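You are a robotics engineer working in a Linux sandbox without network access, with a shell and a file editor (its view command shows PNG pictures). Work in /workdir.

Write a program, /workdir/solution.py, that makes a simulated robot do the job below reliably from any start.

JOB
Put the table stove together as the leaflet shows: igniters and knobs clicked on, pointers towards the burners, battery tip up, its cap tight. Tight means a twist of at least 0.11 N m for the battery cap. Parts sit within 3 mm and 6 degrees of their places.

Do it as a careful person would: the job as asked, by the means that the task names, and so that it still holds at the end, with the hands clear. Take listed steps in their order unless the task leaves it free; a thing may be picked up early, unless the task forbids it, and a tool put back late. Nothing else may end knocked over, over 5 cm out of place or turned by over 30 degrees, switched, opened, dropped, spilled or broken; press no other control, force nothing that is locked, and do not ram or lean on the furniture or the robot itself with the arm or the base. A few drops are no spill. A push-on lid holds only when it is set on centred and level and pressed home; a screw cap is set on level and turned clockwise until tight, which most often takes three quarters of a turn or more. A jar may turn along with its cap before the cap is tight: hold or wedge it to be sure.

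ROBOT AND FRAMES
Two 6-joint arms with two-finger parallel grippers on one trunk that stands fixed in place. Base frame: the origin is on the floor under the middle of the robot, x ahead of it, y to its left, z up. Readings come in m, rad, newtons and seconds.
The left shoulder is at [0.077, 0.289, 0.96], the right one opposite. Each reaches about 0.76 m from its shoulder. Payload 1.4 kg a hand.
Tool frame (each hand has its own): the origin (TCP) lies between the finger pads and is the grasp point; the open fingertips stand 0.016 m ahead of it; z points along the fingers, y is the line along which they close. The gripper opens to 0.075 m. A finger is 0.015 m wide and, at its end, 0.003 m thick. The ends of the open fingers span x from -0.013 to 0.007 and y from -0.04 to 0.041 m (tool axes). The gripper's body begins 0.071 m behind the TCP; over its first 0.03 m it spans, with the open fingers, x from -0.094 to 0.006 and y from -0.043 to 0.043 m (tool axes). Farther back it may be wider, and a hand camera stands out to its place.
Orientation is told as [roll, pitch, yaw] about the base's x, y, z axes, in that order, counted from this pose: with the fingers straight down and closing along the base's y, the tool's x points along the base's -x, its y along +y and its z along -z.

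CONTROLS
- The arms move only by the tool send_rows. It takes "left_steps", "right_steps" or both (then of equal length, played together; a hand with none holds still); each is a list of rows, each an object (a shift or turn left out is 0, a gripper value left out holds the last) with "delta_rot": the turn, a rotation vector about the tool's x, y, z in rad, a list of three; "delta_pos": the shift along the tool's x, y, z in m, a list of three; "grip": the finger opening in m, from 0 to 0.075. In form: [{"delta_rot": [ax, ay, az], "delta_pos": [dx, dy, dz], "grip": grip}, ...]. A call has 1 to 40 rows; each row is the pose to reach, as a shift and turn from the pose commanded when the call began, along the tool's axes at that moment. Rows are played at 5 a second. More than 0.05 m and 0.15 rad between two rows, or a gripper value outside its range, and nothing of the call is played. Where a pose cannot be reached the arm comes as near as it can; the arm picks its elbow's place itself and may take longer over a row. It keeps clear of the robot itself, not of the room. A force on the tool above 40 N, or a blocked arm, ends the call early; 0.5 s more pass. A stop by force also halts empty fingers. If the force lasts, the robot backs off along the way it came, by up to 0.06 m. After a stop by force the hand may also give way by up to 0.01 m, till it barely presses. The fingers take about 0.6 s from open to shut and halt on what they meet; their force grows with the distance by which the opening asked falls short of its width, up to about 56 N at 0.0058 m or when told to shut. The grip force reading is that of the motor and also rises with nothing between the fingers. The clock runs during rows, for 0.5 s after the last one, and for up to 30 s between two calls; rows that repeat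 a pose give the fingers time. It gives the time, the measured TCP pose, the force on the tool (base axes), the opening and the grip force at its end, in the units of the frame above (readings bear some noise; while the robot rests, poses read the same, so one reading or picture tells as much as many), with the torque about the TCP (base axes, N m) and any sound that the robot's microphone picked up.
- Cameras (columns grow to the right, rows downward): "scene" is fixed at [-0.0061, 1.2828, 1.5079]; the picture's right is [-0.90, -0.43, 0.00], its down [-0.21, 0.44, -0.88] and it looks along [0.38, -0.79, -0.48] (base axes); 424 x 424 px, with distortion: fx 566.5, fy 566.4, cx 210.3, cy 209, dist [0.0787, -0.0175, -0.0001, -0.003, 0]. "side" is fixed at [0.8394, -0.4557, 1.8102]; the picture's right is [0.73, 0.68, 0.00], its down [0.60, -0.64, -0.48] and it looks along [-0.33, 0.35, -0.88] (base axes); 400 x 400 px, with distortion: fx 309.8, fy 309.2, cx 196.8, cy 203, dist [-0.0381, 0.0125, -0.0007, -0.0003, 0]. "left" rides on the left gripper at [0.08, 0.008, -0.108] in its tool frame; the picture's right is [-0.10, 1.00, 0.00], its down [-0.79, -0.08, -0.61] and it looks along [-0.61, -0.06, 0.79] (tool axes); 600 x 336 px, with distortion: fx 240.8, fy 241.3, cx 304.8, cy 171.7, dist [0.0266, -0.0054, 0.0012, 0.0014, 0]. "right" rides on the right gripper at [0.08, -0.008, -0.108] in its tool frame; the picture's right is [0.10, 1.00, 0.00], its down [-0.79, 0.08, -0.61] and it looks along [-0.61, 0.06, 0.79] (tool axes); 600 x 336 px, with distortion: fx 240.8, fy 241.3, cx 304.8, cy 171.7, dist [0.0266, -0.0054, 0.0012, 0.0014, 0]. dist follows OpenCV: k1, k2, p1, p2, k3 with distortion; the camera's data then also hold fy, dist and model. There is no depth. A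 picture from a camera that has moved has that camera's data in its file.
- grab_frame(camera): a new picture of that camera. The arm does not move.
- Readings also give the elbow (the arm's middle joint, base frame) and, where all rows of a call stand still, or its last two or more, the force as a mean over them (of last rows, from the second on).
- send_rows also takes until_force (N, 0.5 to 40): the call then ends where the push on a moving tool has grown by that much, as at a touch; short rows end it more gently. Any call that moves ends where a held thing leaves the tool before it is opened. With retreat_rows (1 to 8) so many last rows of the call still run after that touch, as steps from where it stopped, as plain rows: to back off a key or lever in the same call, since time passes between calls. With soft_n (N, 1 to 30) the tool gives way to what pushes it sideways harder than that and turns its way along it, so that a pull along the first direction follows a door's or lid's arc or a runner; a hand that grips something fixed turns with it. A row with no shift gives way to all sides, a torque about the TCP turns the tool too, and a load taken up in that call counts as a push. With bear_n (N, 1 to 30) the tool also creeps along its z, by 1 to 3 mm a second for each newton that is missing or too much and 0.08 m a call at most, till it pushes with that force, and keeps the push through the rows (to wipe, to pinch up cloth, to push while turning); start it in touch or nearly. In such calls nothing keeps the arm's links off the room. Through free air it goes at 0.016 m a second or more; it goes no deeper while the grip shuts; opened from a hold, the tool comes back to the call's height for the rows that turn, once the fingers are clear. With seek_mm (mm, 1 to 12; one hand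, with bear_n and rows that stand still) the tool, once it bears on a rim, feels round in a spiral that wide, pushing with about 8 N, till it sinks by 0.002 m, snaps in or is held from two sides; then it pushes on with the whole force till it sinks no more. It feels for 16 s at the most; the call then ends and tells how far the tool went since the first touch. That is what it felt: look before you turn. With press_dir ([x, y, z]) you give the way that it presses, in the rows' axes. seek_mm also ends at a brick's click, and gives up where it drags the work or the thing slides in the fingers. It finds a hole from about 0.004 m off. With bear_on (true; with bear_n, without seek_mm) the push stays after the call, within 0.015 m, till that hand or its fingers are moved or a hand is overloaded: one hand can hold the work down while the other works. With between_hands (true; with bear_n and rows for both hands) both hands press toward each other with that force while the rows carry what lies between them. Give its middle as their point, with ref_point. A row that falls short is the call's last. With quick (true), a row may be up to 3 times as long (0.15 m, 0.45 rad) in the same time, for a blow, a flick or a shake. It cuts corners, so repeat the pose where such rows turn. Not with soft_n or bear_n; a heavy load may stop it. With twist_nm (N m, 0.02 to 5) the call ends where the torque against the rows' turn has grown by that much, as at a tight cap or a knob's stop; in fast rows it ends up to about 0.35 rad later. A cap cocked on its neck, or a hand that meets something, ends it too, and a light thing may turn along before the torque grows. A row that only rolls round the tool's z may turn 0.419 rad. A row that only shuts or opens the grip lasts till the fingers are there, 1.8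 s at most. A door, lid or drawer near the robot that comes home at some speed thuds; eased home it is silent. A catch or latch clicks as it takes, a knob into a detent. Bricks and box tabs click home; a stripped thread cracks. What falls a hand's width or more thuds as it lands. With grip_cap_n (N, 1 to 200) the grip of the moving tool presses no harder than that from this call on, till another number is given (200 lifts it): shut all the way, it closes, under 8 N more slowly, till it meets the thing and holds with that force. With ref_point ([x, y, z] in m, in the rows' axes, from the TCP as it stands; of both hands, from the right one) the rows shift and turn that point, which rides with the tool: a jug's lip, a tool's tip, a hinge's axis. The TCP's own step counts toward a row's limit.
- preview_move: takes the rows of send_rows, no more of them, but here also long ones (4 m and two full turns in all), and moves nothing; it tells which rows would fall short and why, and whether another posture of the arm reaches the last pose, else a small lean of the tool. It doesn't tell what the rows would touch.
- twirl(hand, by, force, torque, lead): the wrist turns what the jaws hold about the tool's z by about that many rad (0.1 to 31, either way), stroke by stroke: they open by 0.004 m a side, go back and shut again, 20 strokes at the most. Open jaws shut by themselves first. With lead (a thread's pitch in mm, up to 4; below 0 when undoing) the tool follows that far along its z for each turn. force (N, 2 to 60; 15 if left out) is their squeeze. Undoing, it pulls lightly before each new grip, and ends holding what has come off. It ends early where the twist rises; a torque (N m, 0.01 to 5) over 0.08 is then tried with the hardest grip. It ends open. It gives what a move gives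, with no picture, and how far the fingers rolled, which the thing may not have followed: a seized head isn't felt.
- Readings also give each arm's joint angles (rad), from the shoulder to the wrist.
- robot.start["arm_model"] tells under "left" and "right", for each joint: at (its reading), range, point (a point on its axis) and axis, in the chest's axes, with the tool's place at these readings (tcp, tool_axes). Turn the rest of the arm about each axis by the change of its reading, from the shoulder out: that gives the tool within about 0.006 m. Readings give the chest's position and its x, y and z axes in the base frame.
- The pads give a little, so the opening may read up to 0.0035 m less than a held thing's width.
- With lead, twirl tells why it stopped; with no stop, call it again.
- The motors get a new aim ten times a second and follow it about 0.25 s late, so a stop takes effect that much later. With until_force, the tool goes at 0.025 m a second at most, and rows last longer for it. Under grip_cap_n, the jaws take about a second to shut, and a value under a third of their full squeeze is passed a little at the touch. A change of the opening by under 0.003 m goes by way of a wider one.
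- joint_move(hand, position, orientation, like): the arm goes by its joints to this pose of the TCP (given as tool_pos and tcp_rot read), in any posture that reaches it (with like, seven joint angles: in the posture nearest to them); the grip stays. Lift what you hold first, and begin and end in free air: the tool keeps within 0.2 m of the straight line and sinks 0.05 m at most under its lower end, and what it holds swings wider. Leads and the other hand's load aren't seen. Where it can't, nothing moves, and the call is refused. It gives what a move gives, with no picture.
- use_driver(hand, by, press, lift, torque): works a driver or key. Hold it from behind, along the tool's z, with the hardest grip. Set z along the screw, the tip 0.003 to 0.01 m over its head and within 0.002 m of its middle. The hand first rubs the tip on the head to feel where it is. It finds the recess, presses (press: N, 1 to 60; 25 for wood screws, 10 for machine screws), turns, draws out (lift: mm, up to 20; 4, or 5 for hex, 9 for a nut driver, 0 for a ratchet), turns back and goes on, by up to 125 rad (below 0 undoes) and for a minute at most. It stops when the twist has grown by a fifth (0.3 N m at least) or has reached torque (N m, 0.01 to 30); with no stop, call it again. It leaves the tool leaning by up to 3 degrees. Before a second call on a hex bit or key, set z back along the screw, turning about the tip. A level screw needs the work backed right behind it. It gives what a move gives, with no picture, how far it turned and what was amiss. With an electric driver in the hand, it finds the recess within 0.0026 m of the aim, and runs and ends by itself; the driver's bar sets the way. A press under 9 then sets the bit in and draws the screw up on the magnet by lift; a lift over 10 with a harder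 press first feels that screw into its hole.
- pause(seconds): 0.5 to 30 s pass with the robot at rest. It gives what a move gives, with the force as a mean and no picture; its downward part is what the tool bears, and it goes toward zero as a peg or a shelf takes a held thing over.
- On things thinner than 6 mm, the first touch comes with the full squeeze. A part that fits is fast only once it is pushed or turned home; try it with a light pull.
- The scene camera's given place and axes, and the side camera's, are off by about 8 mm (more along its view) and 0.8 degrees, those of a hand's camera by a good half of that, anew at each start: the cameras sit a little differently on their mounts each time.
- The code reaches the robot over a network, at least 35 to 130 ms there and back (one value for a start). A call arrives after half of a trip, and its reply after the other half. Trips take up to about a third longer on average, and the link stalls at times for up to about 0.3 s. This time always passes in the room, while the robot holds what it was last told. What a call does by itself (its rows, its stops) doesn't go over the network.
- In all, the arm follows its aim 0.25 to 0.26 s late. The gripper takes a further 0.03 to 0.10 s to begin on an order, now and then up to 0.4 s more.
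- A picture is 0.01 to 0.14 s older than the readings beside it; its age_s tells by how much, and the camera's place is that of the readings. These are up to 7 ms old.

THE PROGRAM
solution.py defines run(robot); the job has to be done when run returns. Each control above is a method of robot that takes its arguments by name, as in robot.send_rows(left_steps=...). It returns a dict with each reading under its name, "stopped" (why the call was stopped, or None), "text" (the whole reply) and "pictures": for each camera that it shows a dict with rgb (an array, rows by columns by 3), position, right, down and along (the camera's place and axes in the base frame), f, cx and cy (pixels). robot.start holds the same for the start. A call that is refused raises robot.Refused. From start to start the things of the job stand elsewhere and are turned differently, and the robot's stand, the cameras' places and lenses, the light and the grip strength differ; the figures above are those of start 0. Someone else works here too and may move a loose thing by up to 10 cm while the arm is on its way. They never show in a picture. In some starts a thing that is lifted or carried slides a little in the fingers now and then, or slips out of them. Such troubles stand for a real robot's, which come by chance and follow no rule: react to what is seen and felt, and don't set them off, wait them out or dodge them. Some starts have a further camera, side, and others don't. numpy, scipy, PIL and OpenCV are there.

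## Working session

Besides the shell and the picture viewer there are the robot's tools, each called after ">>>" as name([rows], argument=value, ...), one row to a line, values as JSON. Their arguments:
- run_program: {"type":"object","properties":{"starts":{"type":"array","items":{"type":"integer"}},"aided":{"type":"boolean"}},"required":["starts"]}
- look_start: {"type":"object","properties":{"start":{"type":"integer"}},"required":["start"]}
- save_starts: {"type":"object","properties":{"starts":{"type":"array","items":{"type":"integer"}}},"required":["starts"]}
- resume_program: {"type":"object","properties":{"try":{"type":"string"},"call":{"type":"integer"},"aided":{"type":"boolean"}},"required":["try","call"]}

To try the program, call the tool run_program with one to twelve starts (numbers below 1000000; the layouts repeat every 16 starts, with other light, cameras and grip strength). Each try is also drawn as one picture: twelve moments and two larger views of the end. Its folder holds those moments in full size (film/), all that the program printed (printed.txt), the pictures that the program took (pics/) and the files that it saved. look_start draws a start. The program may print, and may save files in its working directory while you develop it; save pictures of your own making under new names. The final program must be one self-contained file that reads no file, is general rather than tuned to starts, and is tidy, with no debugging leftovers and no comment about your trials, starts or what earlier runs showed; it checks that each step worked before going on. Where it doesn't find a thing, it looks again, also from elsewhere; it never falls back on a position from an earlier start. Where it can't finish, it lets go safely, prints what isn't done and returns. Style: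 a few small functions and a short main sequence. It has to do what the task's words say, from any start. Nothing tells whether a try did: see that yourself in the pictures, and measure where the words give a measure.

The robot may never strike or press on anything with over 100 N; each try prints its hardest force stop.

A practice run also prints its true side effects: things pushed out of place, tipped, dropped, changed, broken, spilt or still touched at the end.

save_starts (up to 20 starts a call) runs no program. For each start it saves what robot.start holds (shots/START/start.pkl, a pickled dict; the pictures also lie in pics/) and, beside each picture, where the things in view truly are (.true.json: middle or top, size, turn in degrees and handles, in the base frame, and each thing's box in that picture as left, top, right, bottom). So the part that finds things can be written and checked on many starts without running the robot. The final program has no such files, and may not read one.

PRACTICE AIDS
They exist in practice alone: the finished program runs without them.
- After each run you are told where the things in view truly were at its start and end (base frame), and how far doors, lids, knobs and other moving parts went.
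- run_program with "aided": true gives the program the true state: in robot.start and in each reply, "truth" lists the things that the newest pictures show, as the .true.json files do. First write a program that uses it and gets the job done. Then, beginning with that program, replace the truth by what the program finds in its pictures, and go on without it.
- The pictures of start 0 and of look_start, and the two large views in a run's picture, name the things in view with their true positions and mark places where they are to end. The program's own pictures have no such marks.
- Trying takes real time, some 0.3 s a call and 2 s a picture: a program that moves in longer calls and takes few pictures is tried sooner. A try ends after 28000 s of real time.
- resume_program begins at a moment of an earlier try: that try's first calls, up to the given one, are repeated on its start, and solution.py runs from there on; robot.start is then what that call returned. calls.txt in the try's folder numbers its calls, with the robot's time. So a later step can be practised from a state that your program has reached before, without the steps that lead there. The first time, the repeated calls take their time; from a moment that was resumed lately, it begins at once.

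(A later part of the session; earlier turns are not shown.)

View /workdir/v/a.png

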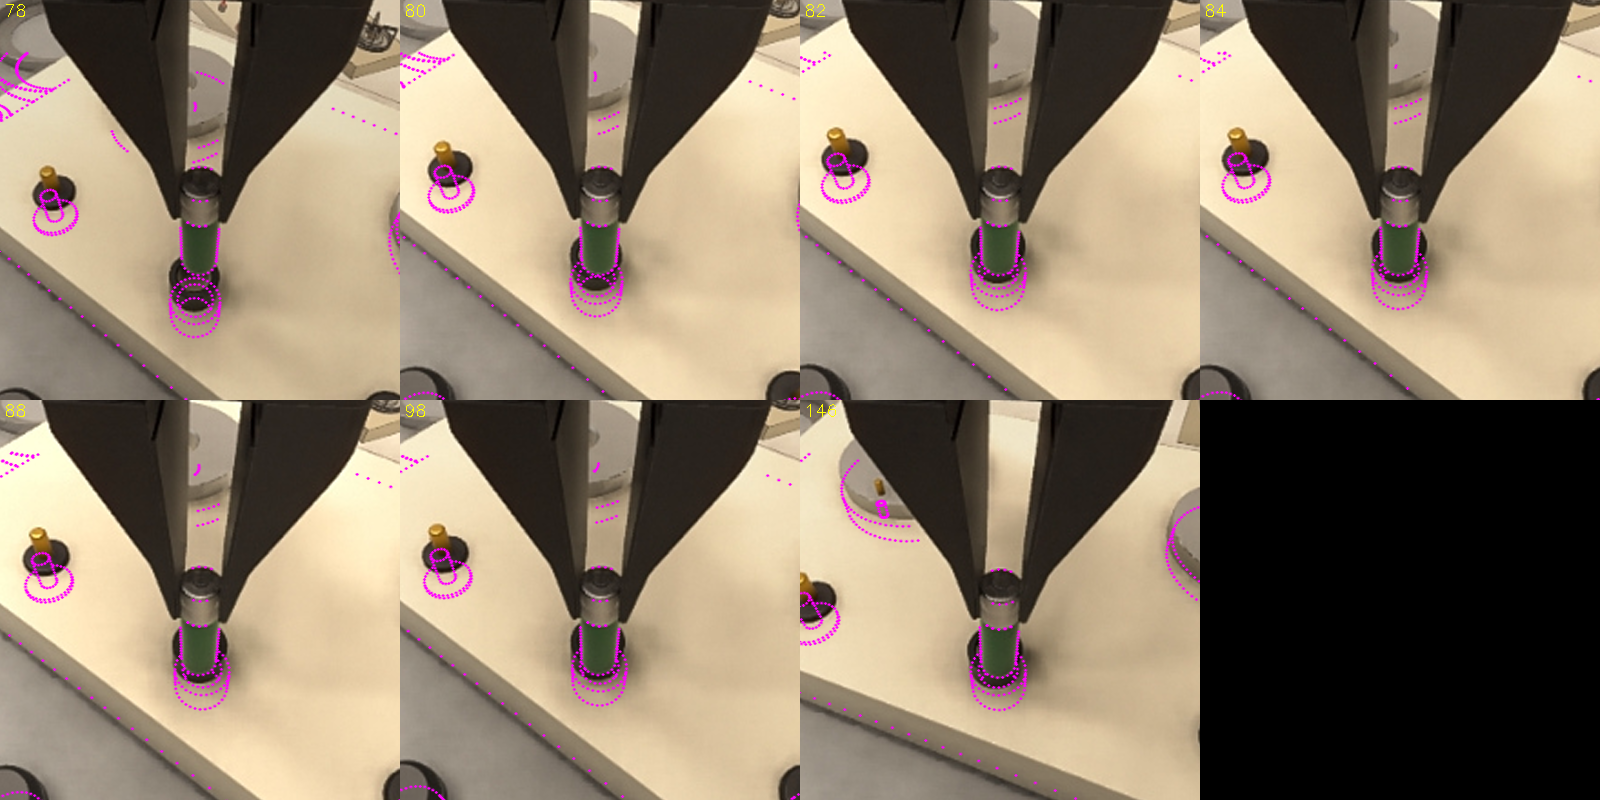

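```bash
cd /workdir && grep "  stove" runs/011_start95/trace.txt | cut -c1-170 | head -50; echo; cat src/30_vision.py
```

```text
5   stove 0.76 len 1685 sur 0.8 step 0.0 -0.0 -5.2
7   stove 0.75 len 2265 sur 1.3 step 0.7 0.9 -0.8
9   stove 0.72 len 1557 sur 1.6 step -0.6 -1.1 1.0
11   stove 0.74 len 1882 sur 1.3 step 0.6 -0.2 1.1
15   stove 0.76 len 1065 sur 1.8 step -1.3 -0.1 -0.0
17   stove 0.74 len 798 sur 0.5 step 0.1 0.2 0.2
27   stove 0.76 len 758 sur 1.5 step -0.5 0.2 -1.0
32   stove 0.86 len 1451 sur 2.0 step -11.4 13.0 -16.6
34   stove 0.49 len 1402 sur 5.5 step 9.1 8.0 5.4
40   stove 0.54 len 505 sur 3.0 step 2.2 1.5 4.7
44   stove 0.53 len 1543 sur 4.8 step 2.2 -1.3 3.1
54   stove 0.70 len 976 sur 3.8 step -3.9 -4.8 0.8
64   stove 0.62 len 413 sur 3.4 step 1.1 1.7 1.2
111   stove 0.55 len 643 sur 5.8 step 1.1 1.2 2.2
113   stove 0.62 len 638 sur 2.4 step -0.0 0.3 0.6
115   stove 0.60 len 539 sur 2.2 step 0.2 0.3 0.5
117   stove 0.61 len 571 sur 1.7 step 0.1 0.3 0.3
122   stove 0.48 len 593 sur 6.0 step 3.8 -4.4 2.0
171   stove 0.64 len 701 sur 3.6 step 0.6 1.2 0.8
173   stove 0.68 len 652 sur 1.4 step -0.3 0.3 0.2
175   stove 0.63 len 500 sur 2.1 step -0.1 0.5 0.3
177   stove 0.64 len 547 sur 1.1 step -0.1 0.3 0.1
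182   stove 0.61 len 583 sur 3.3 step 2.0 -1.4 0.5
235   stove 0.69 len 724 sur 2.5 step 0.6 0.8 0.5
237   stove 0.67 len 663 sur 1.5 step 0.0 0.3 0.2
239   stove 0.63 len 513 sur 1.4 step -0.2 0.3 0.2
337   stove 0.45 len 1247 sur 5.8 step 3.4 2.1 2.6
347   stove 0.48 len 1255 sur 4.6 step 2.1 1.4 1.8
357   stove 0.47 len 1153 sur 2.4 step 1.0 0.4 1.1
375   stove 0.72 len 984 sur 1.8 step -0.6 -0.6 -0.3
382   stove 0.77 len 1076 sur 1.1 step -0.2 0.2 0.2
384   stove 0.76 len 817 sur 0.5 step -0.2 -0.0 0.1
394   stove 0.75 len 751 sur 1.3 step 0.1 0.4 -0.3
397   stove 0.68 len 504 sur 1.3 step -0.1 -0.0 0.2
399   stove 0.85 len 877 sur 4.5 step 2.7 0.5 0.5
401   stove 0.63 len 1543 sur 3.3 step 1.0 0.8 1.6
403   stove 0.59 len 1073 sur 5.3 step 2.8 -2.5 0.1
405   stove 0.70 len 253 sur 1.7 step 1.0 0.4 0.5
411   stove 0.74 len 980 sur 2.9 step -0.9 -0.4 0.1
416   stove 0.78 len 1049 sur 0.9 step 0.0 -0.1 0.3
418   stove 0.77 len 802 sur 0.5 step -0.1 -0.1 0.2
428   stove 0.76 len 753 sur 1.2 step 0.3 0.3 -0.1
431   stove 0.70 len 497 sur 1.3 step 0.0 -0.2 0.2
433   stove 0.86 len 901 sur 2.2 step 1.0 0.0 0.3
435   stove 0.64 len 1523 sur 3.1 step 0.9 0.9 1.2
437   stove 0.64 len 1072 sur 3.3 step 1.5 -1.0 0.8
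439   stove 0.72 len 270 sur 1.3 step 0.7 0.2 0.4
445   stove 0.77 len 976 sur 1.9 step -0.8 -0.2 0.0
450   stove 0.78 len 1053 sur 0.7 step -0.0 0.2 0.1
452   stove 0.75 len 800 sur 0.4 step 0.1 -0.0 0.2

# ---------------------------------------------------------------- fitting shapes to pictures

def camera_pose(picture):
    axes = np.array([picture["right"], picture["down"], picture["along"]]).T
    return pose(picture["position"], Rotation.from_matrix(axes).as_matrix())


def gradients(image, blur=0.8):
    x = np.arange(-3, 4)
    bell = np.exp(-0.5 * (x / blur) ** 2)
    slope, bell = x * bell / (x * x * bell).sum(), bell / bell.sum()
    return cv2.sepFilter2D(image, cv2.CV_32F, slope, bell), cv2.sepFilter2D(image, cv2.CV_32F, bell, slope)


def edge_field(gx, gy, soft=4.0):
    """The edges' directions as cosine and sine of twice their angle, near unit length for a clear edge."""
    power = (gx * gx + gy * gy).sum(-1) + soft ** 2
    return (gx * gx - gy * gy).sum(-1) / power, 2 * (gx * gy).sum(-1) / power


class View:
    """A picture, the pose of its camera, the colour of grey in it, and the pixels that the hand leaves free."""

    def __init__(self, picture, camera, grey=None):
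        self.lens, self.rgb, self.camera, self.grey = picture, picture["rgb"], camera, grey
        self.gx, self.gy = gradients(self.rgb)
        self.free = np.zeros(self.rgb.shape[:2], np.uint8)
        self.free[4:-3, 3:-3] = 1
        self.fields = self.colours = None

    @property
    def eye(self):
        return self.camera[:3, 3]

    def pixel(self, points):
        lens, local = self.lens, (points - self.eye) @ self.camera[:3, :3]
        depth = np.maximum(local[..., 2], 0.005)
        x, y = local[..., 0] / depth, local[..., 1] / depth
        k1, k2, p1, p2 = lens["dist"][:4]
        r2 = np.minimum(x * x + y * y, 3)
        bulge = 1 + k1 * r2 + k2 * r2 * r2
        return np.stack([lens["f"] * (x * bulge + 2 * p1 * x * y + p2 * (r2 + 2 * x * x)) + lens["cx"],
                         lens["fy"] * (y * bulge + p1 * (r2 + 2 * y * y) + 2 * p2 * x * y) + lens["cy"]], -1)

    def at(self, image, pixels):
        u, v = (pixels[..., 0] + 0.5).astype(int), (pixels[..., 1] + 0.5).astype(int)
        return image[np.clip(v, 0, image.shape[0] - 1), np.clip(u, 0, image.shape[1] - 1)]

    def shows(self, points):
        return (self.at(self.free, self.pixel(points)) > 0) & ((points - self.eye) @ self.camera[:3, 2] > 0.02)

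    def edges_near(self, pixels, normals, dark, reach):
        """Offsets and weights of the three clearest edges along each normal."""
        offsets = np.arange(-reach, reach + 0.01, 0.5)
        grid = (pixels[:, None] + offsets[:, None] * normals[:, None]).astype(np.float32)
        gx, gy = (cv2.remap(g, grid, None, cv2.INTER_CUBIC, borderMode=cv2.BORDER_REPLICATE) for g in (self.gx, self.gy))
        nx, ny = normals.T[..., None, None].astype(np.float32)
        across, along = gx * nx + gy * ny, norm(gy * nx - gx * ny)
        across = np.where(dark[:, None], across.sum(-1) / 3 ** 0.5, norm(across))
        before, here, after = across[:, :-2], across[:, 1:-1], across[:, 2:]
        peaks = np.where((here >= before) & (here > after), np.maximum(here - 1.3 * along[:, 1:-1], 0), 0)
        places = offsets[1:-1] + 0.25 * (before - after) / np.minimum(before - 2 * here + after, -1e-6)
        best = np.argsort(-peaks, 1)[:, :3]
        peaks = np.take_along_axis(peaks, best, 1)
        return np.take_along_axis(places, best, 1), peaks ** 2 / (peaks ** 2 + 9) * np.sqrt(peaks / (peaks[:, :1] + 1e-6))

    def rough_match(self, pixels, normals, dark):
        """How well each set of pixels lies on edges that run across the normals."""
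        if self.fields is None:
            gx, gy = self.gx.sum(-1), self.gy.sum(-1)
            length = np.sqrt(gx * gx + gy * gy + 20 ** 2)
            fields = np.dstack([*edge_field(self.gx, self.gy), gx / length, gy / length])
            self.fields = cv2.GaussianBlur(fields * self.free[..., None], (0, 0), 1.2)
        nx, ny = normals.T
        wanted = np.c_[~dark * (nx * nx - ny * ny), ~dark * 2 * nx * ny, dark * nx, dark * ny]
        return np.einsum("snk,nk->s", self.at(self.fields, pixels), wanted.astype(np.float32))


def edges_in(view, things, others=(), motion=np.eye(4)):
    """The edge points of the things that the view shows, once they have moved by `motion`."""
    placed = [(thing.shape, motion @ thing.pose) for thing in things]
    found = []
    for shape, T in placed:
        points, steps, outward = shape.edges(carry(inverse(T), view.eye))
        found.append(np.c_[carry(T, points), steps @ T[:3, :3].T, outward @ T[:3, :3].T, np.full(len(points), shape.dark)])
    found = np.vstack(found)
    found = found[view.shows(found[:, :3])]
    for shape, T in placed + [(thing.shape, thing.pose) for thing in others]:
        back = inverse(T)
        found = found[~shape.hides(carry(back, found[:, :3]), carry(back, view.eye))]
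    back = inverse(motion)
    return SimpleNamespace(points=carry(back, found[:, :3]), steps=found[:, 3:6] @ back[:3, :3].T,
                           outward=found[:, 6:9] @ back[:3, :3].T, dark=found[:, 9] > 0)


def projected(view, edges, step, pivot):
    """Pixels, normals and lengths of the edge points after the step, and how a further step moves the pixels."""
    motion = nudged(np.eye(4), step, pivot)
    points = carry(motion, edges.points)
    shifts = np.stack([0 * points, 0.01 * edges.steps @ motion[:3, :3].T, 1e-5 * edges.outward @ motion[:3, :3].T,
                       *(1e-5 * axis + 0 * points for axis in np.eye(3))])
    pixels = view.pixel(points + shifts)
    along, outward, by_shift = pixels[1] - pixels[0], pixels[2] - pixels[0], (pixels[3:] - pixels[0]).transpose(1, 2, 0) / 1e-5
    normals = unit(along[:, ::-1] * [-1, 1])
    normals *= np.where((normals * outward).sum(1) < 0, -1, 1)[:, None]
    by_turn = np.cross((points - pivot - step[:3])[:, None], by_shift)
    return pixels[0], normals, 100 * norm(along), np.concatenate([by_shift, by_turn], -1)


def refine(view, edges, pivot, cov, step, scales):
    """Draws the edge points to the picture's edges; cov holds the step near zero.

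    Blur lets outlines look a little fatter or thinner, so a seventh unknown moves all of them outwards.
    """
    prior, step = np.linalg.inv(block_diag(cov + 1e-12 * np.eye(6), 0.35 ** 2)), np.r_[step, 0]
    for scale in scales:
        pixels, normals, lengths, moves = projected(view, edges, step[:6], pivot)
        slopes = np.c_[np.einsum("nk,nki->ni", normals, moves), np.ones(len(pixels))]
        offsets, weights = view.edges_near(pixels + step[6] * normals, normals, edges.dark, max(2.5 * scale, 2.5))
        trust, change = np.minimum(lengths / 3, 1)[:, None] / max(scale, 2) ** 2, np.zeros(7)
        for _ in range(4):
            pull = weights * np.exp(-0.5 * ((offsets - (slopes @ change)[:, None]) / scale) ** 2)
            pull *= trust / (pull.sum(1, keepdims=True) + 0.15)
            information = (slopes.T * pull.sum(1)) @ slopes + prior
            change = np.linalg.solve(information, slopes.T @ (pull * offsets).sum(1) - prior @ step)
        step = step + change
    met = (weights * np.exp(-0.5 * ((offsets - (slopes @ change)[:, None]) / 0.7) ** 2)).max(1)
    return SimpleNamespace(step=step[:6], cov=np.linalg.inv(information)[:6, :6], support=met @ lengths / lengths.sum(),
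                           length=lengths.sum(), surprise=np.sqrt(step @ prior @ step))


def rough_steps(view, edges, pivot, start, cov, count):
    """The most promising among many steps drawn from cov round the start."""
    some = slice(None, None, 1 + len(edges.points) // 150)
    pixels, normals, _, moves = (a[some] for a in projected(view, edges, start, pivot))
    steps = np.random.default_rng(0).multivariate_normal(np.zeros(6), cov, 300 * count, method="eigh")
    shifts = (steps @ moves.reshape(-1, 6).T).astype(np.float32).reshape(len(steps), -1, 2)
    scores = view.rough_match(pixels.astype(np.float32) + shifts, normals, edges.dark[some])
    return start + steps[np.argsort(-scores)[:count]]


def fit(view, things, pivot, cov, others=(), tries=4, start=np.zeros(6), search=None):
    """The step about the pivot that lays the things on the picture's edges, and the share of them that is met."""
    nothing = SimpleNamespace(step=np.zeros(6), cov=cov, support=0.0, length=0.0, surprise=0.0)
    edges = edges_in(view, things, others, nudged(np.eye(4), start, pivot))
    if len(edges.points) < 12:
        return nothing
    starts = [start, *(rough_steps(view, edges, pivot, start, cov if search is None else search, tries) if tries else ())]
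    best = max((refine(view, edges, pivot, cov, step, (2.5, 1.5, 1.0)) for step in starts),
               key=lambda found: found.support - 0.004 * found.surprise ** 2)
    edges = edges_in(view, things, others, nudged(np.eye(4), best.step, pivot))
    return refine(view, edges, pivot, cov, best.step, (1.5, 1.0, 0.7, 0.5)) if len(edges.points) >= 12 else nothing


class Plane:
    """A view laid flat on a level plane over the table."""
    CELL = 2 * MM
    X, Y = np.arange(0.12, 0.86, CELL), np.arange(-0.78, 0.78, CELL)

    def __init__(self, view, height):
        rows, columns = abs(self.X - view.eye[0]) < 0.42, abs(self.Y - view.eye[1]) < 0.42
        x, y, self.cells = self.X[rows], self.Y[columns], np.ix_(rows, columns)
        self.points = np.dstack([*np.meshgrid(x, y, indexing="ij"), np.full((len(x), len(y)), height)]).astype(np.float32)
        self.pixels = view.pixel(self.points).astype(np.float32)
        self.free = view.shows(self.points).astype(np.float32)
        self.rgb = self.laid(view.rgb)
        self.field = [f * self.free for f in edge_field(*gradients(self.rgb))]

    def laid(self, image):
        return cv2.remap(image, self.pixels, None, cv2.INTER_LINEAR, borderMode=cv2.BORDER_REPLICATE)

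    def grid(self, radius):
        reach = int(radius / self.CELL) + 3
        return np.mgrid[-reach:reach + 1, -reach:reach + 1].astype(np.float32) * self.CELL

    def circles(self, radius):
        """For each place, how much of a circle round it runs along edges."""
        down, across = self.grid(radius)
        ring = np.exp(-0.5 * ((np.hypot(down, across) - radius) / (1.5 * MM)) ** 2)
        twice = 2 * np.arctan2(down, across)
        votes = sum(cv2.filter2D(f, -1, ring * g(twice)) for f, g in zip(self.field, (np.cos, np.sin)))
        return votes / ring.sum()

    def mean(self, image, inner, outer):
        """For each place, the image's mean over a ring round it."""
        radius = np.hypot(*self.grid(outer))
        ring = ((radius >= inner) & (radius <= outer)).astype(np.float32)
        return cv2.filter2D(image * self.free, -1, ring / ring.sum())

    def peaks(self, score, count, apart):
        size = int(apart / self.CELL) | 1
        rows, columns = np.nonzero(score >= cv2.dilate(score, np.ones((size, size))).clip(1e-3))
        best = np.argsort(-score[rows, columns])[:count]
        return [(score[i, j], self.points[i, j].astype(float)) for i, j in zip(rows[best], columns[best])]
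```

```bash
cd /workdir && cat src/35_finding.py src/40_hand.py; cat dev/lk.py
```

```text
# ---------------------------------------------------------------- finding parts

def ramp(x, zero, one):
    return np.clip((x - zero) / (one - zero), 0, 1)


def mat_colour(view, stove):
    """The colour of the grey mat, as the plate's cream shows it."""
    points = carry(stove.pose, lattice((-100, 100, 12), (-180, 180, 20), (0, 0, 1)))
    return np.percentile(view.at(view.rgb, view.pixel(points[view.shows(points)])), 65, axis=0) / [1.62, 1.56, 1.41]


def colours_of(view):
    """How much each pixel is of each colour."""
    if view.colours is None:
        r, g, b = np.moveaxis(view.rgb / view.grey.astype(np.float32), -1, 0)
        light = (r + g + b) / 3
        red, yellow = (r - g) / (light + 0.05), (g - b) / (light + 0.05)
        plain = ramp(np.hypot(red, yellow), 0.26, 0.14)
        spot = view.rgb[..., 2] / (cv2.medianBlur(view.rgb[..., 2].copy(), 55) + np.float32(1))
        view.colours = {
            "dark": ramp(light, 0.75, 0.45) * ramp(np.hypot(red, yellow), 0.45, 0.25),
            "grey": ramp(light, 0.35, 0.55) * plain,
            "white": ramp(spot, 1.08, 1.3) * ramp(b, 0.75, 1.05) * plain,
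            "wood": ramp(red + yellow, 0.15, 0.3),
            "red": ramp(red, 0.3, 0.55) * ramp(yellow, 0.28, 0.15),
            "orange": ramp(red, 0.45, 0.65) * ramp(yellow, 0.15, 0.28),
            "brass": ramp(yellow, 0.33, 0.48) * ramp(red, 0.6, 0.45) * ramp(red, -0.05, 0.05),
            "green": ramp(yellow - red, 0.1, 0.3) * ramp(red, 0.08, -0.04)}
    return view.colours


class Part:
    """A loose part, its pose, and the doubt about that as the covariance of a step about its middle."""

    def __init__(self, kind, T, cov):
        self.kind, self.shape, self.pose, self.cov = kind, kind.shape, T, cov

    @property
    def middle(self):
        return carry(self.pose, UP * self.shape.top / 2)

    @property
    def lying(self):
        return tilt_of(self.pose) > 50 * DEG

    def shown(self, view, others):
        """The share of the part that the view shows."""
        points = carry(self.pose, self.shape.points[::5])
        return visible(view, points, others).mean()

    def painted(self, view, T, others):
        """How well the colours agree with the part at this pose."""
        shares, ring = [], turns(UP, np.arange(24) * np.pi / 12)[:, :3, 0]
        for colour, inner, outer, z in self.kind.paint:
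            if colour == "white" and self.lying:
                inner, outer, z = 6, 6, 11
            points = carry(T, (ring * np.resize(np.linspace(inner, outer, 5), 24)[:, None] + UP * z) * MM)
            points = points[visible(view, points, [SimpleNamespace(shape=self.shape, pose=T), *others])]
            if len(points):
                shares.append(view.at(colours_of(view)[colour], view.pixel(points)).mean())
        return np.mean(shares) if shares else 0.0

    def match(self, view, others, slack, tries=2):
        """Fits the part to a view whose own place is in doubt by `slack`; the score tells how well that went."""
        found = fit(view, [self], self.middle, self.cov + slack, others, tries)
        found.score = found.support * ramp(self.painted(view, nudged(self.pose, found.step, self.middle), others), 0.05, 0.6)
        return found

    def take_in(self, found, slack):
        prior = self.cov + slack
        gain = self.cov @ np.linalg.inv(prior)
        self.pose = nudged(self.pose, gain @ found.step, self.middle)
        self.cov = self.cov - gain @ (prior - found.cov) @ gain.T


def visible(view, points, things):
    shown = view.shows(points)
    for thing in things:
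        back = inverse(thing.pose)
        shown &= ~thing.shape.hides(carry(back, points), carry(back, view.eye))
    return shown


def stove_guesses(view):
    """Poses of the stove that put its two burner seats on circles in the picture."""
    plane = Plane(view, PLATE_Z + SEAT_TOP * MM)
    large, small = (plane.peaks(plane.circles(r * MM), 6, 0.04) for r in STOVE.discs[[0, 4], 1] / MM)
    pairs = sorted(((s + t, a, b) for s, a in large for t, b in small if abs(norm(a - b) - 2 * SIDE_Y * MM) < 0.025),
                   key=lambda pair: -pair[0])
    return [pose((a + b) / 2, UP * np.arctan2(b[0] - a[0], a[1] - b[1])) @ pose(np.array([-SEAT_X, 0, -SEAT_TOP]) * MM)
            for _, a, b in pairs[:3]]


def stove_sighting(view, others=()):
    """The stove's pose as it appears in the view, or None."""
    for guess in stove_guesses(view):
        found = fit(view, [SimpleNamespace(shape=STOVE, pose=guess)], guess[:3, 3], spread([5, 5, 8], [2.5, 2.5, 1.5]), others, 10)
        if found.support > 0.55:
            return nudged(guess, found.step, guess[:3, 3])
    return None


def mat_under(stove, views):
    """The mat: from the stove outwards, it ends where the table's wood begins."""
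    wood, seen = np.zeros((2, len(Plane.X), len(Plane.Y)))
    for view in views:
        plane = Plane(view, MAT_Z)
        free, outline = np.float32(view.free), view.pixel(carry(stove.pose, lattice((-115, 130, 6), (-195, 195, 9), (-55, 0, 2))))
        cv2.fillConvexPoly(free, cv2.convexHull(outline.astype(np.int32)), 0)
        wood[plane.cells] += plane.laid(colours_of(view)["wood"] * free) * plane.free
        seen[plane.cells] += plane.laid(free) * plane.free

    def ends(places, share, middle):
        return places[(share > 0.4) & (places < middle)].max(initial=places[0]), places[(share > 0.4) & (places > middle)].min(initial=places[-1])

    x, y = stove.pose[:2, 3]
    rows, columns = abs(Plane.X - x) < 0.11, abs(Plane.Y - y) < 0.4
    near, far = ends(Plane.X, wood[:, columns].sum(1) / (seen[:, columns].sum(1) + 1), x)
    right, left = ends(Plane.Y, wood[rows].sum(0) / (seen[rows].sum(0) + 1), y)
    return SimpleNamespace(shape=Shape(bars=[np.array([(near, right, TABLE_Z), (far, left, MAT_Z)]) / MM]), pose=np.eye(4))


def likely_places(view, kinds, level):
    """For each kind, where the view looks like such a part standing at about that level, and how much."""
    plane, places = Plane(view, level + 0.012), {}
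    for kind in kinds:
        colour, inner, outer, z = kind.paint[0]
        inner, outer, around = (0, 5, 15) if kind.slender else (inner, outer, outer + 5)
        share = plane.laid(colours_of(view)[colour])
        score = plane.mean(share, inner * MM, outer * MM)
        if colour != "grey":
            score -= plane.mean(share, around * MM, (around + 5) * MM) * (2 if kind.slender else 1)
        if not kind.slender:
            score *= ramp(plane.circles(kind.shape.discs[0, 1]), -0.05, 0.6)
        height = level + z * MM
        places[kind] = [(value, view.eye + (place - view.eye) * (height - view.eye[2]) / (place[2] - view.eye[2]))
                        for value, place in plane.peaks(score, 5 * len(kind.seats), 0.02) if value > 0.1]
    return places


def guesses_at(place, kind, view):
    """The ways in which a part of this kind may stand, lean over the mat's edge or lie, with its paint at the place."""
    ray, z = (place - view.eye) / (place - view.eye)[2], kind.paint[0][3] * MM
    leans = [(0, 0)] + [(0.3, way) for way in np.arange(4) * np.pi / 2 if kind.folds != 4]
    if kind.slender:
        leans = [(0, 0)] + [(np.pi / 2, way) for way in np.arange(12) * np.pi / 6]
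    for (lean, way), yaw in itertools.product(leans, (0, 30, 60) if kind.folds == 4 else (0,)):
        turn, lying = pose(turn=UP * way) @ pose(turn=LEFT * lean) @ pose(turn=UP * (yaw * DEG - way)), lean > 1
        cov = spread([2.5, 2.5, 1], [8, 8, 12 if lying else 1] if lean else [3, 3, 10 if kind.folds == 4 else 1])
        cov[:3, :3] += np.outer(ray, ray) * (5 * MM) ** 2
        cov[:3, :3] += np.outer(turn[:3, 2], turn[:3, 2]) * (lying * 5 * MM) ** 2
        paint_at = place + ray * (kind.shape.radius - z if lying else 0)
        yield Part(kind, pose(paint_at) @ turn @ pose(-UP * (0.42 * kind.shape.top if lying else z)), cov)


def best_pose(guesses, views, others, slack):
    """The guess that the views, in their order, bear out best, improved by them."""
    for part in guesses:
        part.scores = []
    for view, kept in zip(views, (3, 2, 2, 1, 1)):
        for part in guesses:
            found = part.match(view, others, slack, 1 if len(guesses) > 5 else 2)
            part.scores.append(found.score - 0.004 * found.surprise ** 2)
            if found.score > 0.25:
                part.take_in(found, slack)
            part.score = sum(part.scores) / (len(part.scores) + 0.3) - 0.04 * (tilt_of(part.pose) > 8 * DEG)
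        guesses = sorted(guesses, key=lambda part: -part.score)[:kept]
    return guesses[0]


def overlap(part, place, radius=0):
    return norm(part.middle - place) < max(part.shape.radius, radius, 0.012)


def candidates(kind, views, places, things, slack):
    """Parts of this kind at the places on which the views agree most."""
    def open_to(view, place):
        return norm(view.eye - place) < 0.52 and visible(view, place[None], things)[0]

    votes = [(value, place, view) for view, found in zip(views, places) for value, place in found[kind]
             if open_to(view, place) and not any(overlap(thing, place) for thing in things if isinstance(thing, Part))]
    ranked, parts, taken = [], [], []
    for value, place, view in votes:
        showing = [other for other in views if open_to(other, place)]
        agreeing = sum(max([v for v, p, by in votes if by is other and norm(p - place) < 0.018], default=0) for other in showing)
        ranked.append((agreeing / (len(showing) + 1) + 0.3 * value - 0.3 * norm(view.eye - place), place, view, showing))
    for _, place, view, showing in sorted(ranked, key=lambda entry: -entry[0]):
        if len(taken) < 3 * len(kind.seats) and all(norm(place - other) > max(kind.shape.radius, 0.018) for other in taken):
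            taken.append(place)
            guesses = list(guesses_at(place, kind, view))
            showing = [other for other in showing if other is not view and guesses[0].shown(other, things) > 0.6]
            parts.append(best_pose(guesses, [view, *sorted(showing, key=lambda other: norm(other.eye - place))], things, slack))
    return parts


def find_parts(kinds, views, things, slack=spread(2, 0.5), level=MAT_Z - 0.003):
    """The most convincing parts that fit side by side; `kinds` names each kind as often as it is wanted."""
    places, chosen = [likely_places(view, set(kinds), level) for view in views], []
    for group in ([kind for kind in kinds if kind is not IGNITER], [kind for kind in kinds if kind is IGNITER]):
        parts = [part for kind in dict.fromkeys(group) for part in candidates(kind, views, places, things + chosen, slack)]
        for part in sorted(parts, key=lambda part: -part.score):
            if (part.score > 0.25 and sum(other.kind is part.kind for other in chosen) < kinds.count(part.kind)
                    and not any(overlap(other, part.middle, part.shape.radius) for other in chosen)):
                chosen.append(part)
    return chosen


# ---------------------------------------------------------------- the hand

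OPEN = 0.075
# Cuts through a finger, in mm: z, x of its front and of its back, its thickness in front, its set-back behind.
FINGER = np.array([(15.3, 6.1, -4.9, 2.9, 0), (8, 5.7, -11.8, 4.45, 0), (0, 5.3, -19, 6.2, 0.1),
                   (-8, 4.9, -27, 7.85, 0.8), (-18, 4.3, -36.5, 12.3, 1.5), (-30, 3.7, -48, 18.05, 1.5),
                   (-42, 3, -59.5, 23.8, 1.5), (-49, 2.6, -66, 26.55, 1.5)]) * MM


def finger_corners(gap):
    """By finger and cut, the corners front outside, back inside, front inside and back outside."""
    z, front, back, thick, set_back = FINGER.T
    corners = np.stack([np.c_[front, thick, z], np.c_[back, set_back, z],
                        np.c_[front, 0 * z, z], np.c_[back, set_back + 3 * MM, z]], 1) + gap / 2 * LEFT
    return np.stack([corners, corners * [1, -1, 1]])


def lattice(*spans):
    return np.stack(np.meshgrid(*(np.linspace(*span) for span in spans)), -1).reshape(-1, 3) * MM


def hand_points(gap):
    """Points all over the hand in the tool frame, and the room that each of them wants."""
    corners = finger_corners(gap)
    corners = np.concatenate([corners, (corners[:, 1:] + corners[:, :-1]) / 2], 1)
    fingers = np.concatenate([corners, (corners[:, :, :2] + corners[:, :, 1::-1]) / 2], 2).reshape(-1, 3)
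    body = lattice((-94, 6, 6), (-48, 48, 5), (-105, -68, 2))
    camera = lattice((64, 96, 3), (-22, 22, 4), (-124, -94, 2))
    wrist = lattice((-75, -10, 2), (-35, 35, 2), (-200, -140, 2))
    points = np.vstack([fingers, body, camera, wrist])
    return points, np.clip(0.07 * (0.012 - points[:, 2]), 0, 0.005)


class FingerOutline:
    """The outline of the open fingers as their camera sees it."""
    dark = True

    def __init__(self, gap):
        rows = []
        for finger, side in zip(finger_corners(gap), (1, -1)):
            for line, outward in ((finger[:, 0], side * LEFT), (finger[:5, 1], -side * LEFT)):
                rows += [(a + (b - a) * t, (b - a) / 6, outward) for a, b in zip(line, line[1:]) for t in np.arange(0.5, 6) / 6]
        self.rows = np.swapaxes(rows, 0, 1)

    def edges(self, eye):
        return self.rows

    def hides(self, points, eye):
        return np.zeros(len(points), bool)


def mask_hand(view, tool, gap):
    corners, half = finger_corners(gap), max(gap / 2 + 0.027, 0.056) / MM
    pieces = [finger[i:i + 2].reshape(-1, 3) for finger in corners for i in range(len(FINGER) - 1)]
    hand = np.zeros_like(view.free)
    for piece in [*pieces, lattice((-3, 4, 2), (-half, half, 2), (-85, -48.5, 2))]:
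        cv2.fillConvexPoly(hand, cv2.convexHull(np.round(view.pixel(carry(tool, piece))).astype(np.int32)), 1)
    view.free[cv2.dilate(hand, cv2.getStructuringElement(cv2.MORPH_ELLIPSE, (7, 7))) > 0] = 0


def true_mount(picture, mount, gap):
    """The camera's pose in the tool frame as the fingers' outline tells it, and how well that outline was met."""
    fingers = SimpleNamespace(shape=FingerOutline(gap), pose=np.eye(4))
    found = fit(View(picture, mount), [fingers], mount[:3, 3], spread(5, 0.4), tries=12)
    return inverse(nudged(np.eye(4), found.step, mount[:3, 3])) @ mount, found.support


from dv import *
K={k.name:k.shape for k in LEAFLET}; K['stove']=STOVE
def looks(run):
    log=load(run); out={}; k=0; pic=None
    for n,kw,r,t in log[1:]:
        if n=='base': k=kw
        elif n!='note':
            k+=1
            if n=='grab_frame': pic=list(r['pictures'].values())[0]; kp=k; out[k]=SimpleNamespace(view=View(pic,camera_pose(pic)),things=[],tag=None)
        elif kw[0]=='look':
            _,side,cam,tool,gap,grey,things,tag=kw; v=View(pic,cam,grey); mask_hand(v,tool,gap); v.side,v.tool,v.gap=side,tool,gap
            d=dict([(f'{i}{a}',(a,T)) for i,(a,T) in enumerate(out[kp].things) if not(len(things)==1 and a==things[0][0] and norm(T[:3,3]-things[0][1][:3,3])<0.02)])
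            out[kp]=SimpleNamespace(view=v,things=list(d.values())+things,tag=tag)
    return out
def crop(L,size=300,half=75,dots=True,at=(0,0,0.012)):
    v=L.view; k=size/2/half; c=v.pixel(carry(v.tool,at)) if hasattr(v,'tool') else np.array([305,205.])
    im=cv2.warpAffine(v.rgb,np.array([[-k,0,size/2+k*c[0]],[0,-k,size/2+k*c[1]]]),(size,size),flags=cv2.INTER_CUBIC)
    if dots and L.things:
        for u in size/2-k*(v.pixel(edges_in(v,[Th(K[a],T) for a,T in L.things]).points)-c): cv2.circle(im,tuple(np.round(u*16).astype(int)),13,(255,0,255),-1,cv2.LINE_AA,4)
    return im
if __name__=='__main__':
    ims=[];lab=[]; half=int(os.environ.get('H',100)); size=int(os.environ.get('S',400))
    for spec in sys.argv[1:]:
        run,ks=spec.split(':'); A=looks(run)
        for r in ks.split(','):
            lo,hi=(r.split('-')*2)[:2]
            for k in A:
                if int(lo)<=k<=int(hi):
                    ims.append(crop(A[k],size,half,not os.environ.get('RAW')) if half else overlay(A[k].view,[Th(K[a],T) for a,T in A[k].things if not os.environ.get('RAW')],1)[::-1,::-1]); lab.append(k)
    sheet(ims,min(len(ims),1600//size if half else 3),'v/a.png',1,lab)
```

```bash
cd /workdir && cat dev/dv.py dev/ld.py dev/play.py dev/run_rep.py | cut -c1-220; H=0 python dev/lk.py 011_start95:32-44,78
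```

```text
import sys; sys.path.insert(0,'/workdir/dev')
import os; os.environ['OPENBLAS_NUM_THREADS']='1'
import build,pickle,time,glob,json
from ld import *
open('/workdir/dev/_core.py','w').write(build.core())
from _core import *
np.set_printoptions(linewidth=200,suppress=True,precision=2)
def Th(shape,T): return SimpleNamespace(shape=shape,pose=T)
def overlay(view,things,k=3,others=(),color=(255,0,255),im=None):
    if im is None: im=cv2.resize(view.rgb,None,fx=k,fy=k,interpolation=cv2.INTER_CUBIC)
    if things:
        e=edges_in(view,things,others)
        for u in (view.pixel(e.points)+0.5)*k-0.5: cv2.circle(im,tuple(np.round(u*16).astype(int)),int(16*max(0.6,k/5)),color,-1,cv2.LINE_AA,4)
    return im
def zoom(view,things,size=360,others=(),margin=0.65,show=True):
    uv=view.pixel(np.vstack([carry(t.pose,t.shape.points) for t in things])); c=(uv.max(0)+uv.min(0))/2; h=max((uv.max(0)-uv.min(0)).max()*margin,20); k=size/2/h
    im=cv2.warpAffine(view.rgb,np.array([[-k,0,size/2+k*c[0]],[0,-k,size/2+k*c[1]]]),(size,size),flags=cv2.INTER_CUBIC)
    if show:
        for u in size/2-k*(view.pixel(edges_in(view,things,others).points)-c): cv2.circle(im,tuple(np.round(u*16).astype(int)),16,(255,0,255),-1,cv2.LINE_AA,4)
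    return im
import pickle,cv2,glob,numpy as np
def load(run):
    d=glob.glob(f'/workdir/runs/{run}*')[0]
    log=pickle.load(open(d+'/log.pkl','rb'))
    for n,kw,r,t in log:
        for c,p in r.get('pictures',{}).items(): p['rgb']=cv2.imdecode(p['rgb'],1)
    return log
def sheet(ims,cols,path,scale=1,labels=None):
    ims=[cv2.resize(np.ascontiguousarray(i[...,::-1]),None,fx=scale,fy=scale,interpolation=cv2.INTER_CUBIC) for i in ims]
    h=max(i.shape[0] for i in ims); w=max(i.shape[1] for i in ims)
    S=np.zeros((h*((len(ims)+cols-1)//cols),w*cols,3),np.uint8)
    for k,i in enumerate(ims):
        cv2.putText(i,str(labels[k] if labels else k),(4,16),0,0.55,(0,255,255),1)
        S[k//cols*h:k//cols*h+i.shape[0],k%cols*w:k%cols*w+i.shape[1]]=i
    cv2.imwrite(path,S)
from jt import *
W=260; rows=[]
for run in sys.argv[1:]:
    im=np.full((W,W*6,3),255,np.uint8); sure={'left':True,'right':True}
    for j in range(6):
        for v in range(-60,61,20): 
            c=(200,200,200) if v else (0,0,0); cv2.line(im,(j*W+W//2+v*2,0),(j*W+W//2+v*2,W),c); cv2.line(im,(j*W,W//2+v*2),(j*W+W,W//2+v*2),c)
    for e in replay(run):
        if e.n=='joint_move': sure[e.side]=True
        if e.n!='send_rows': continue
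        if e.r['stopped'] or 'bear_n' in e.kw or 'out of reach' in e.r['text']: sure[e.side]=False
        if not sure[e.side]: continue
        dq=e.arm.q-e.q0; p=dq+e.arm.trail
        if len(e.rows)>8: continue
        for j in range(6):
            cv2.circle(im,(int(j*W+W//2+np.clip(p[j]*2000,-125,125)),int(W//2-e.arm.trail[j]*2000)),2,(255,0,0) if e.side=='left' else (0,0,255),-1 if e.arm.gap>0.072 or e.r[e.side+'_grasp_force']<5 else 1)
    rows.append(im)
cv2.imwrite('v/a.png',np.vstack(rows))
import pickle,time,os
def run(robot):
    arms=[Arm(robot,s) for s in('left','right')]; out=[]; rng=np.random.default_rng(1); body=[]
    for a in arms: a.regain_aim(); a.follow([PARKED])
    n=int(os.getcwd().split('start')[-1])
    for a in arms:
        sg=np.sign(a.chain.foot[1])
        for x,y,p,h in((0.5,0.05,20,-30),(0.33,0.3,10,0),(0.4,0.05,5,-60)):
            T=tool_facing([h*sg*DEG],[p*DEG])[0]; T[:3,3]=x,y*sg,0.9
            q0=a.joints_for(T); a.follow([q0])
            for v,(D,rows) in enumerate(((1,1),(1,3),(1.6,4),(1,7))):
                d=np.array([0,-0.02,-0.02,0.04,0,0])*D
                for t in range(4):
                    q=a.joints_for(pose(rng.normal(size=3)*0.0015)@T); m=q-a.q; m[1:4]=-d[1:4]; mb=m.copy(); mb[1:4]=d[1:4]
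                    aims=[a.aim_for(q+d,mb)]*2+[a.aim_for(q+d*(1-(k+1)/rows),m) for k in range(rows)]
                    a.send(aims+aims[-1:]*2); out.append((a.side,(x,y),v,a.q-q,step_between(a.tool_at(q),a.tool,a.tool[:3,3]),a.jacobian(a.tool[:3,3])))
        if n==100:
          for k in range(130):
            T=tool_facing([rng.uniform(-2.4,0.9)*sg],[rng.uniform(-30,40)*DEG])[0]; T[:3,3]=rng.uniform(0.14,0.32),sg*rng.uniform(-0.12,0.2),rng.uniform(0.77,0.98)
            q=a.joints_for(T)
            if a.chain.room(q)<0.05: continue
            S=inverse(a.aim)@np.array([a.chain.tool(a.q+(q-a.q)*t) for t in np.linspace(0,1,21)[1:]])
            r=robot.preview_move(**{a.side+'_steps':[{'delta_pos':M[:3,3].tolist(),'delta_rot':rotvec(M).tolist()} for M in S]})
            body.append((a.side,a.q,q,{k:v for k,v in r.items() if k!='pictures'}))
        a.follow([PARKED])
    pickle.dump((out,body,robot.start['arm_model']),open('rep.pkl','wb'))
```

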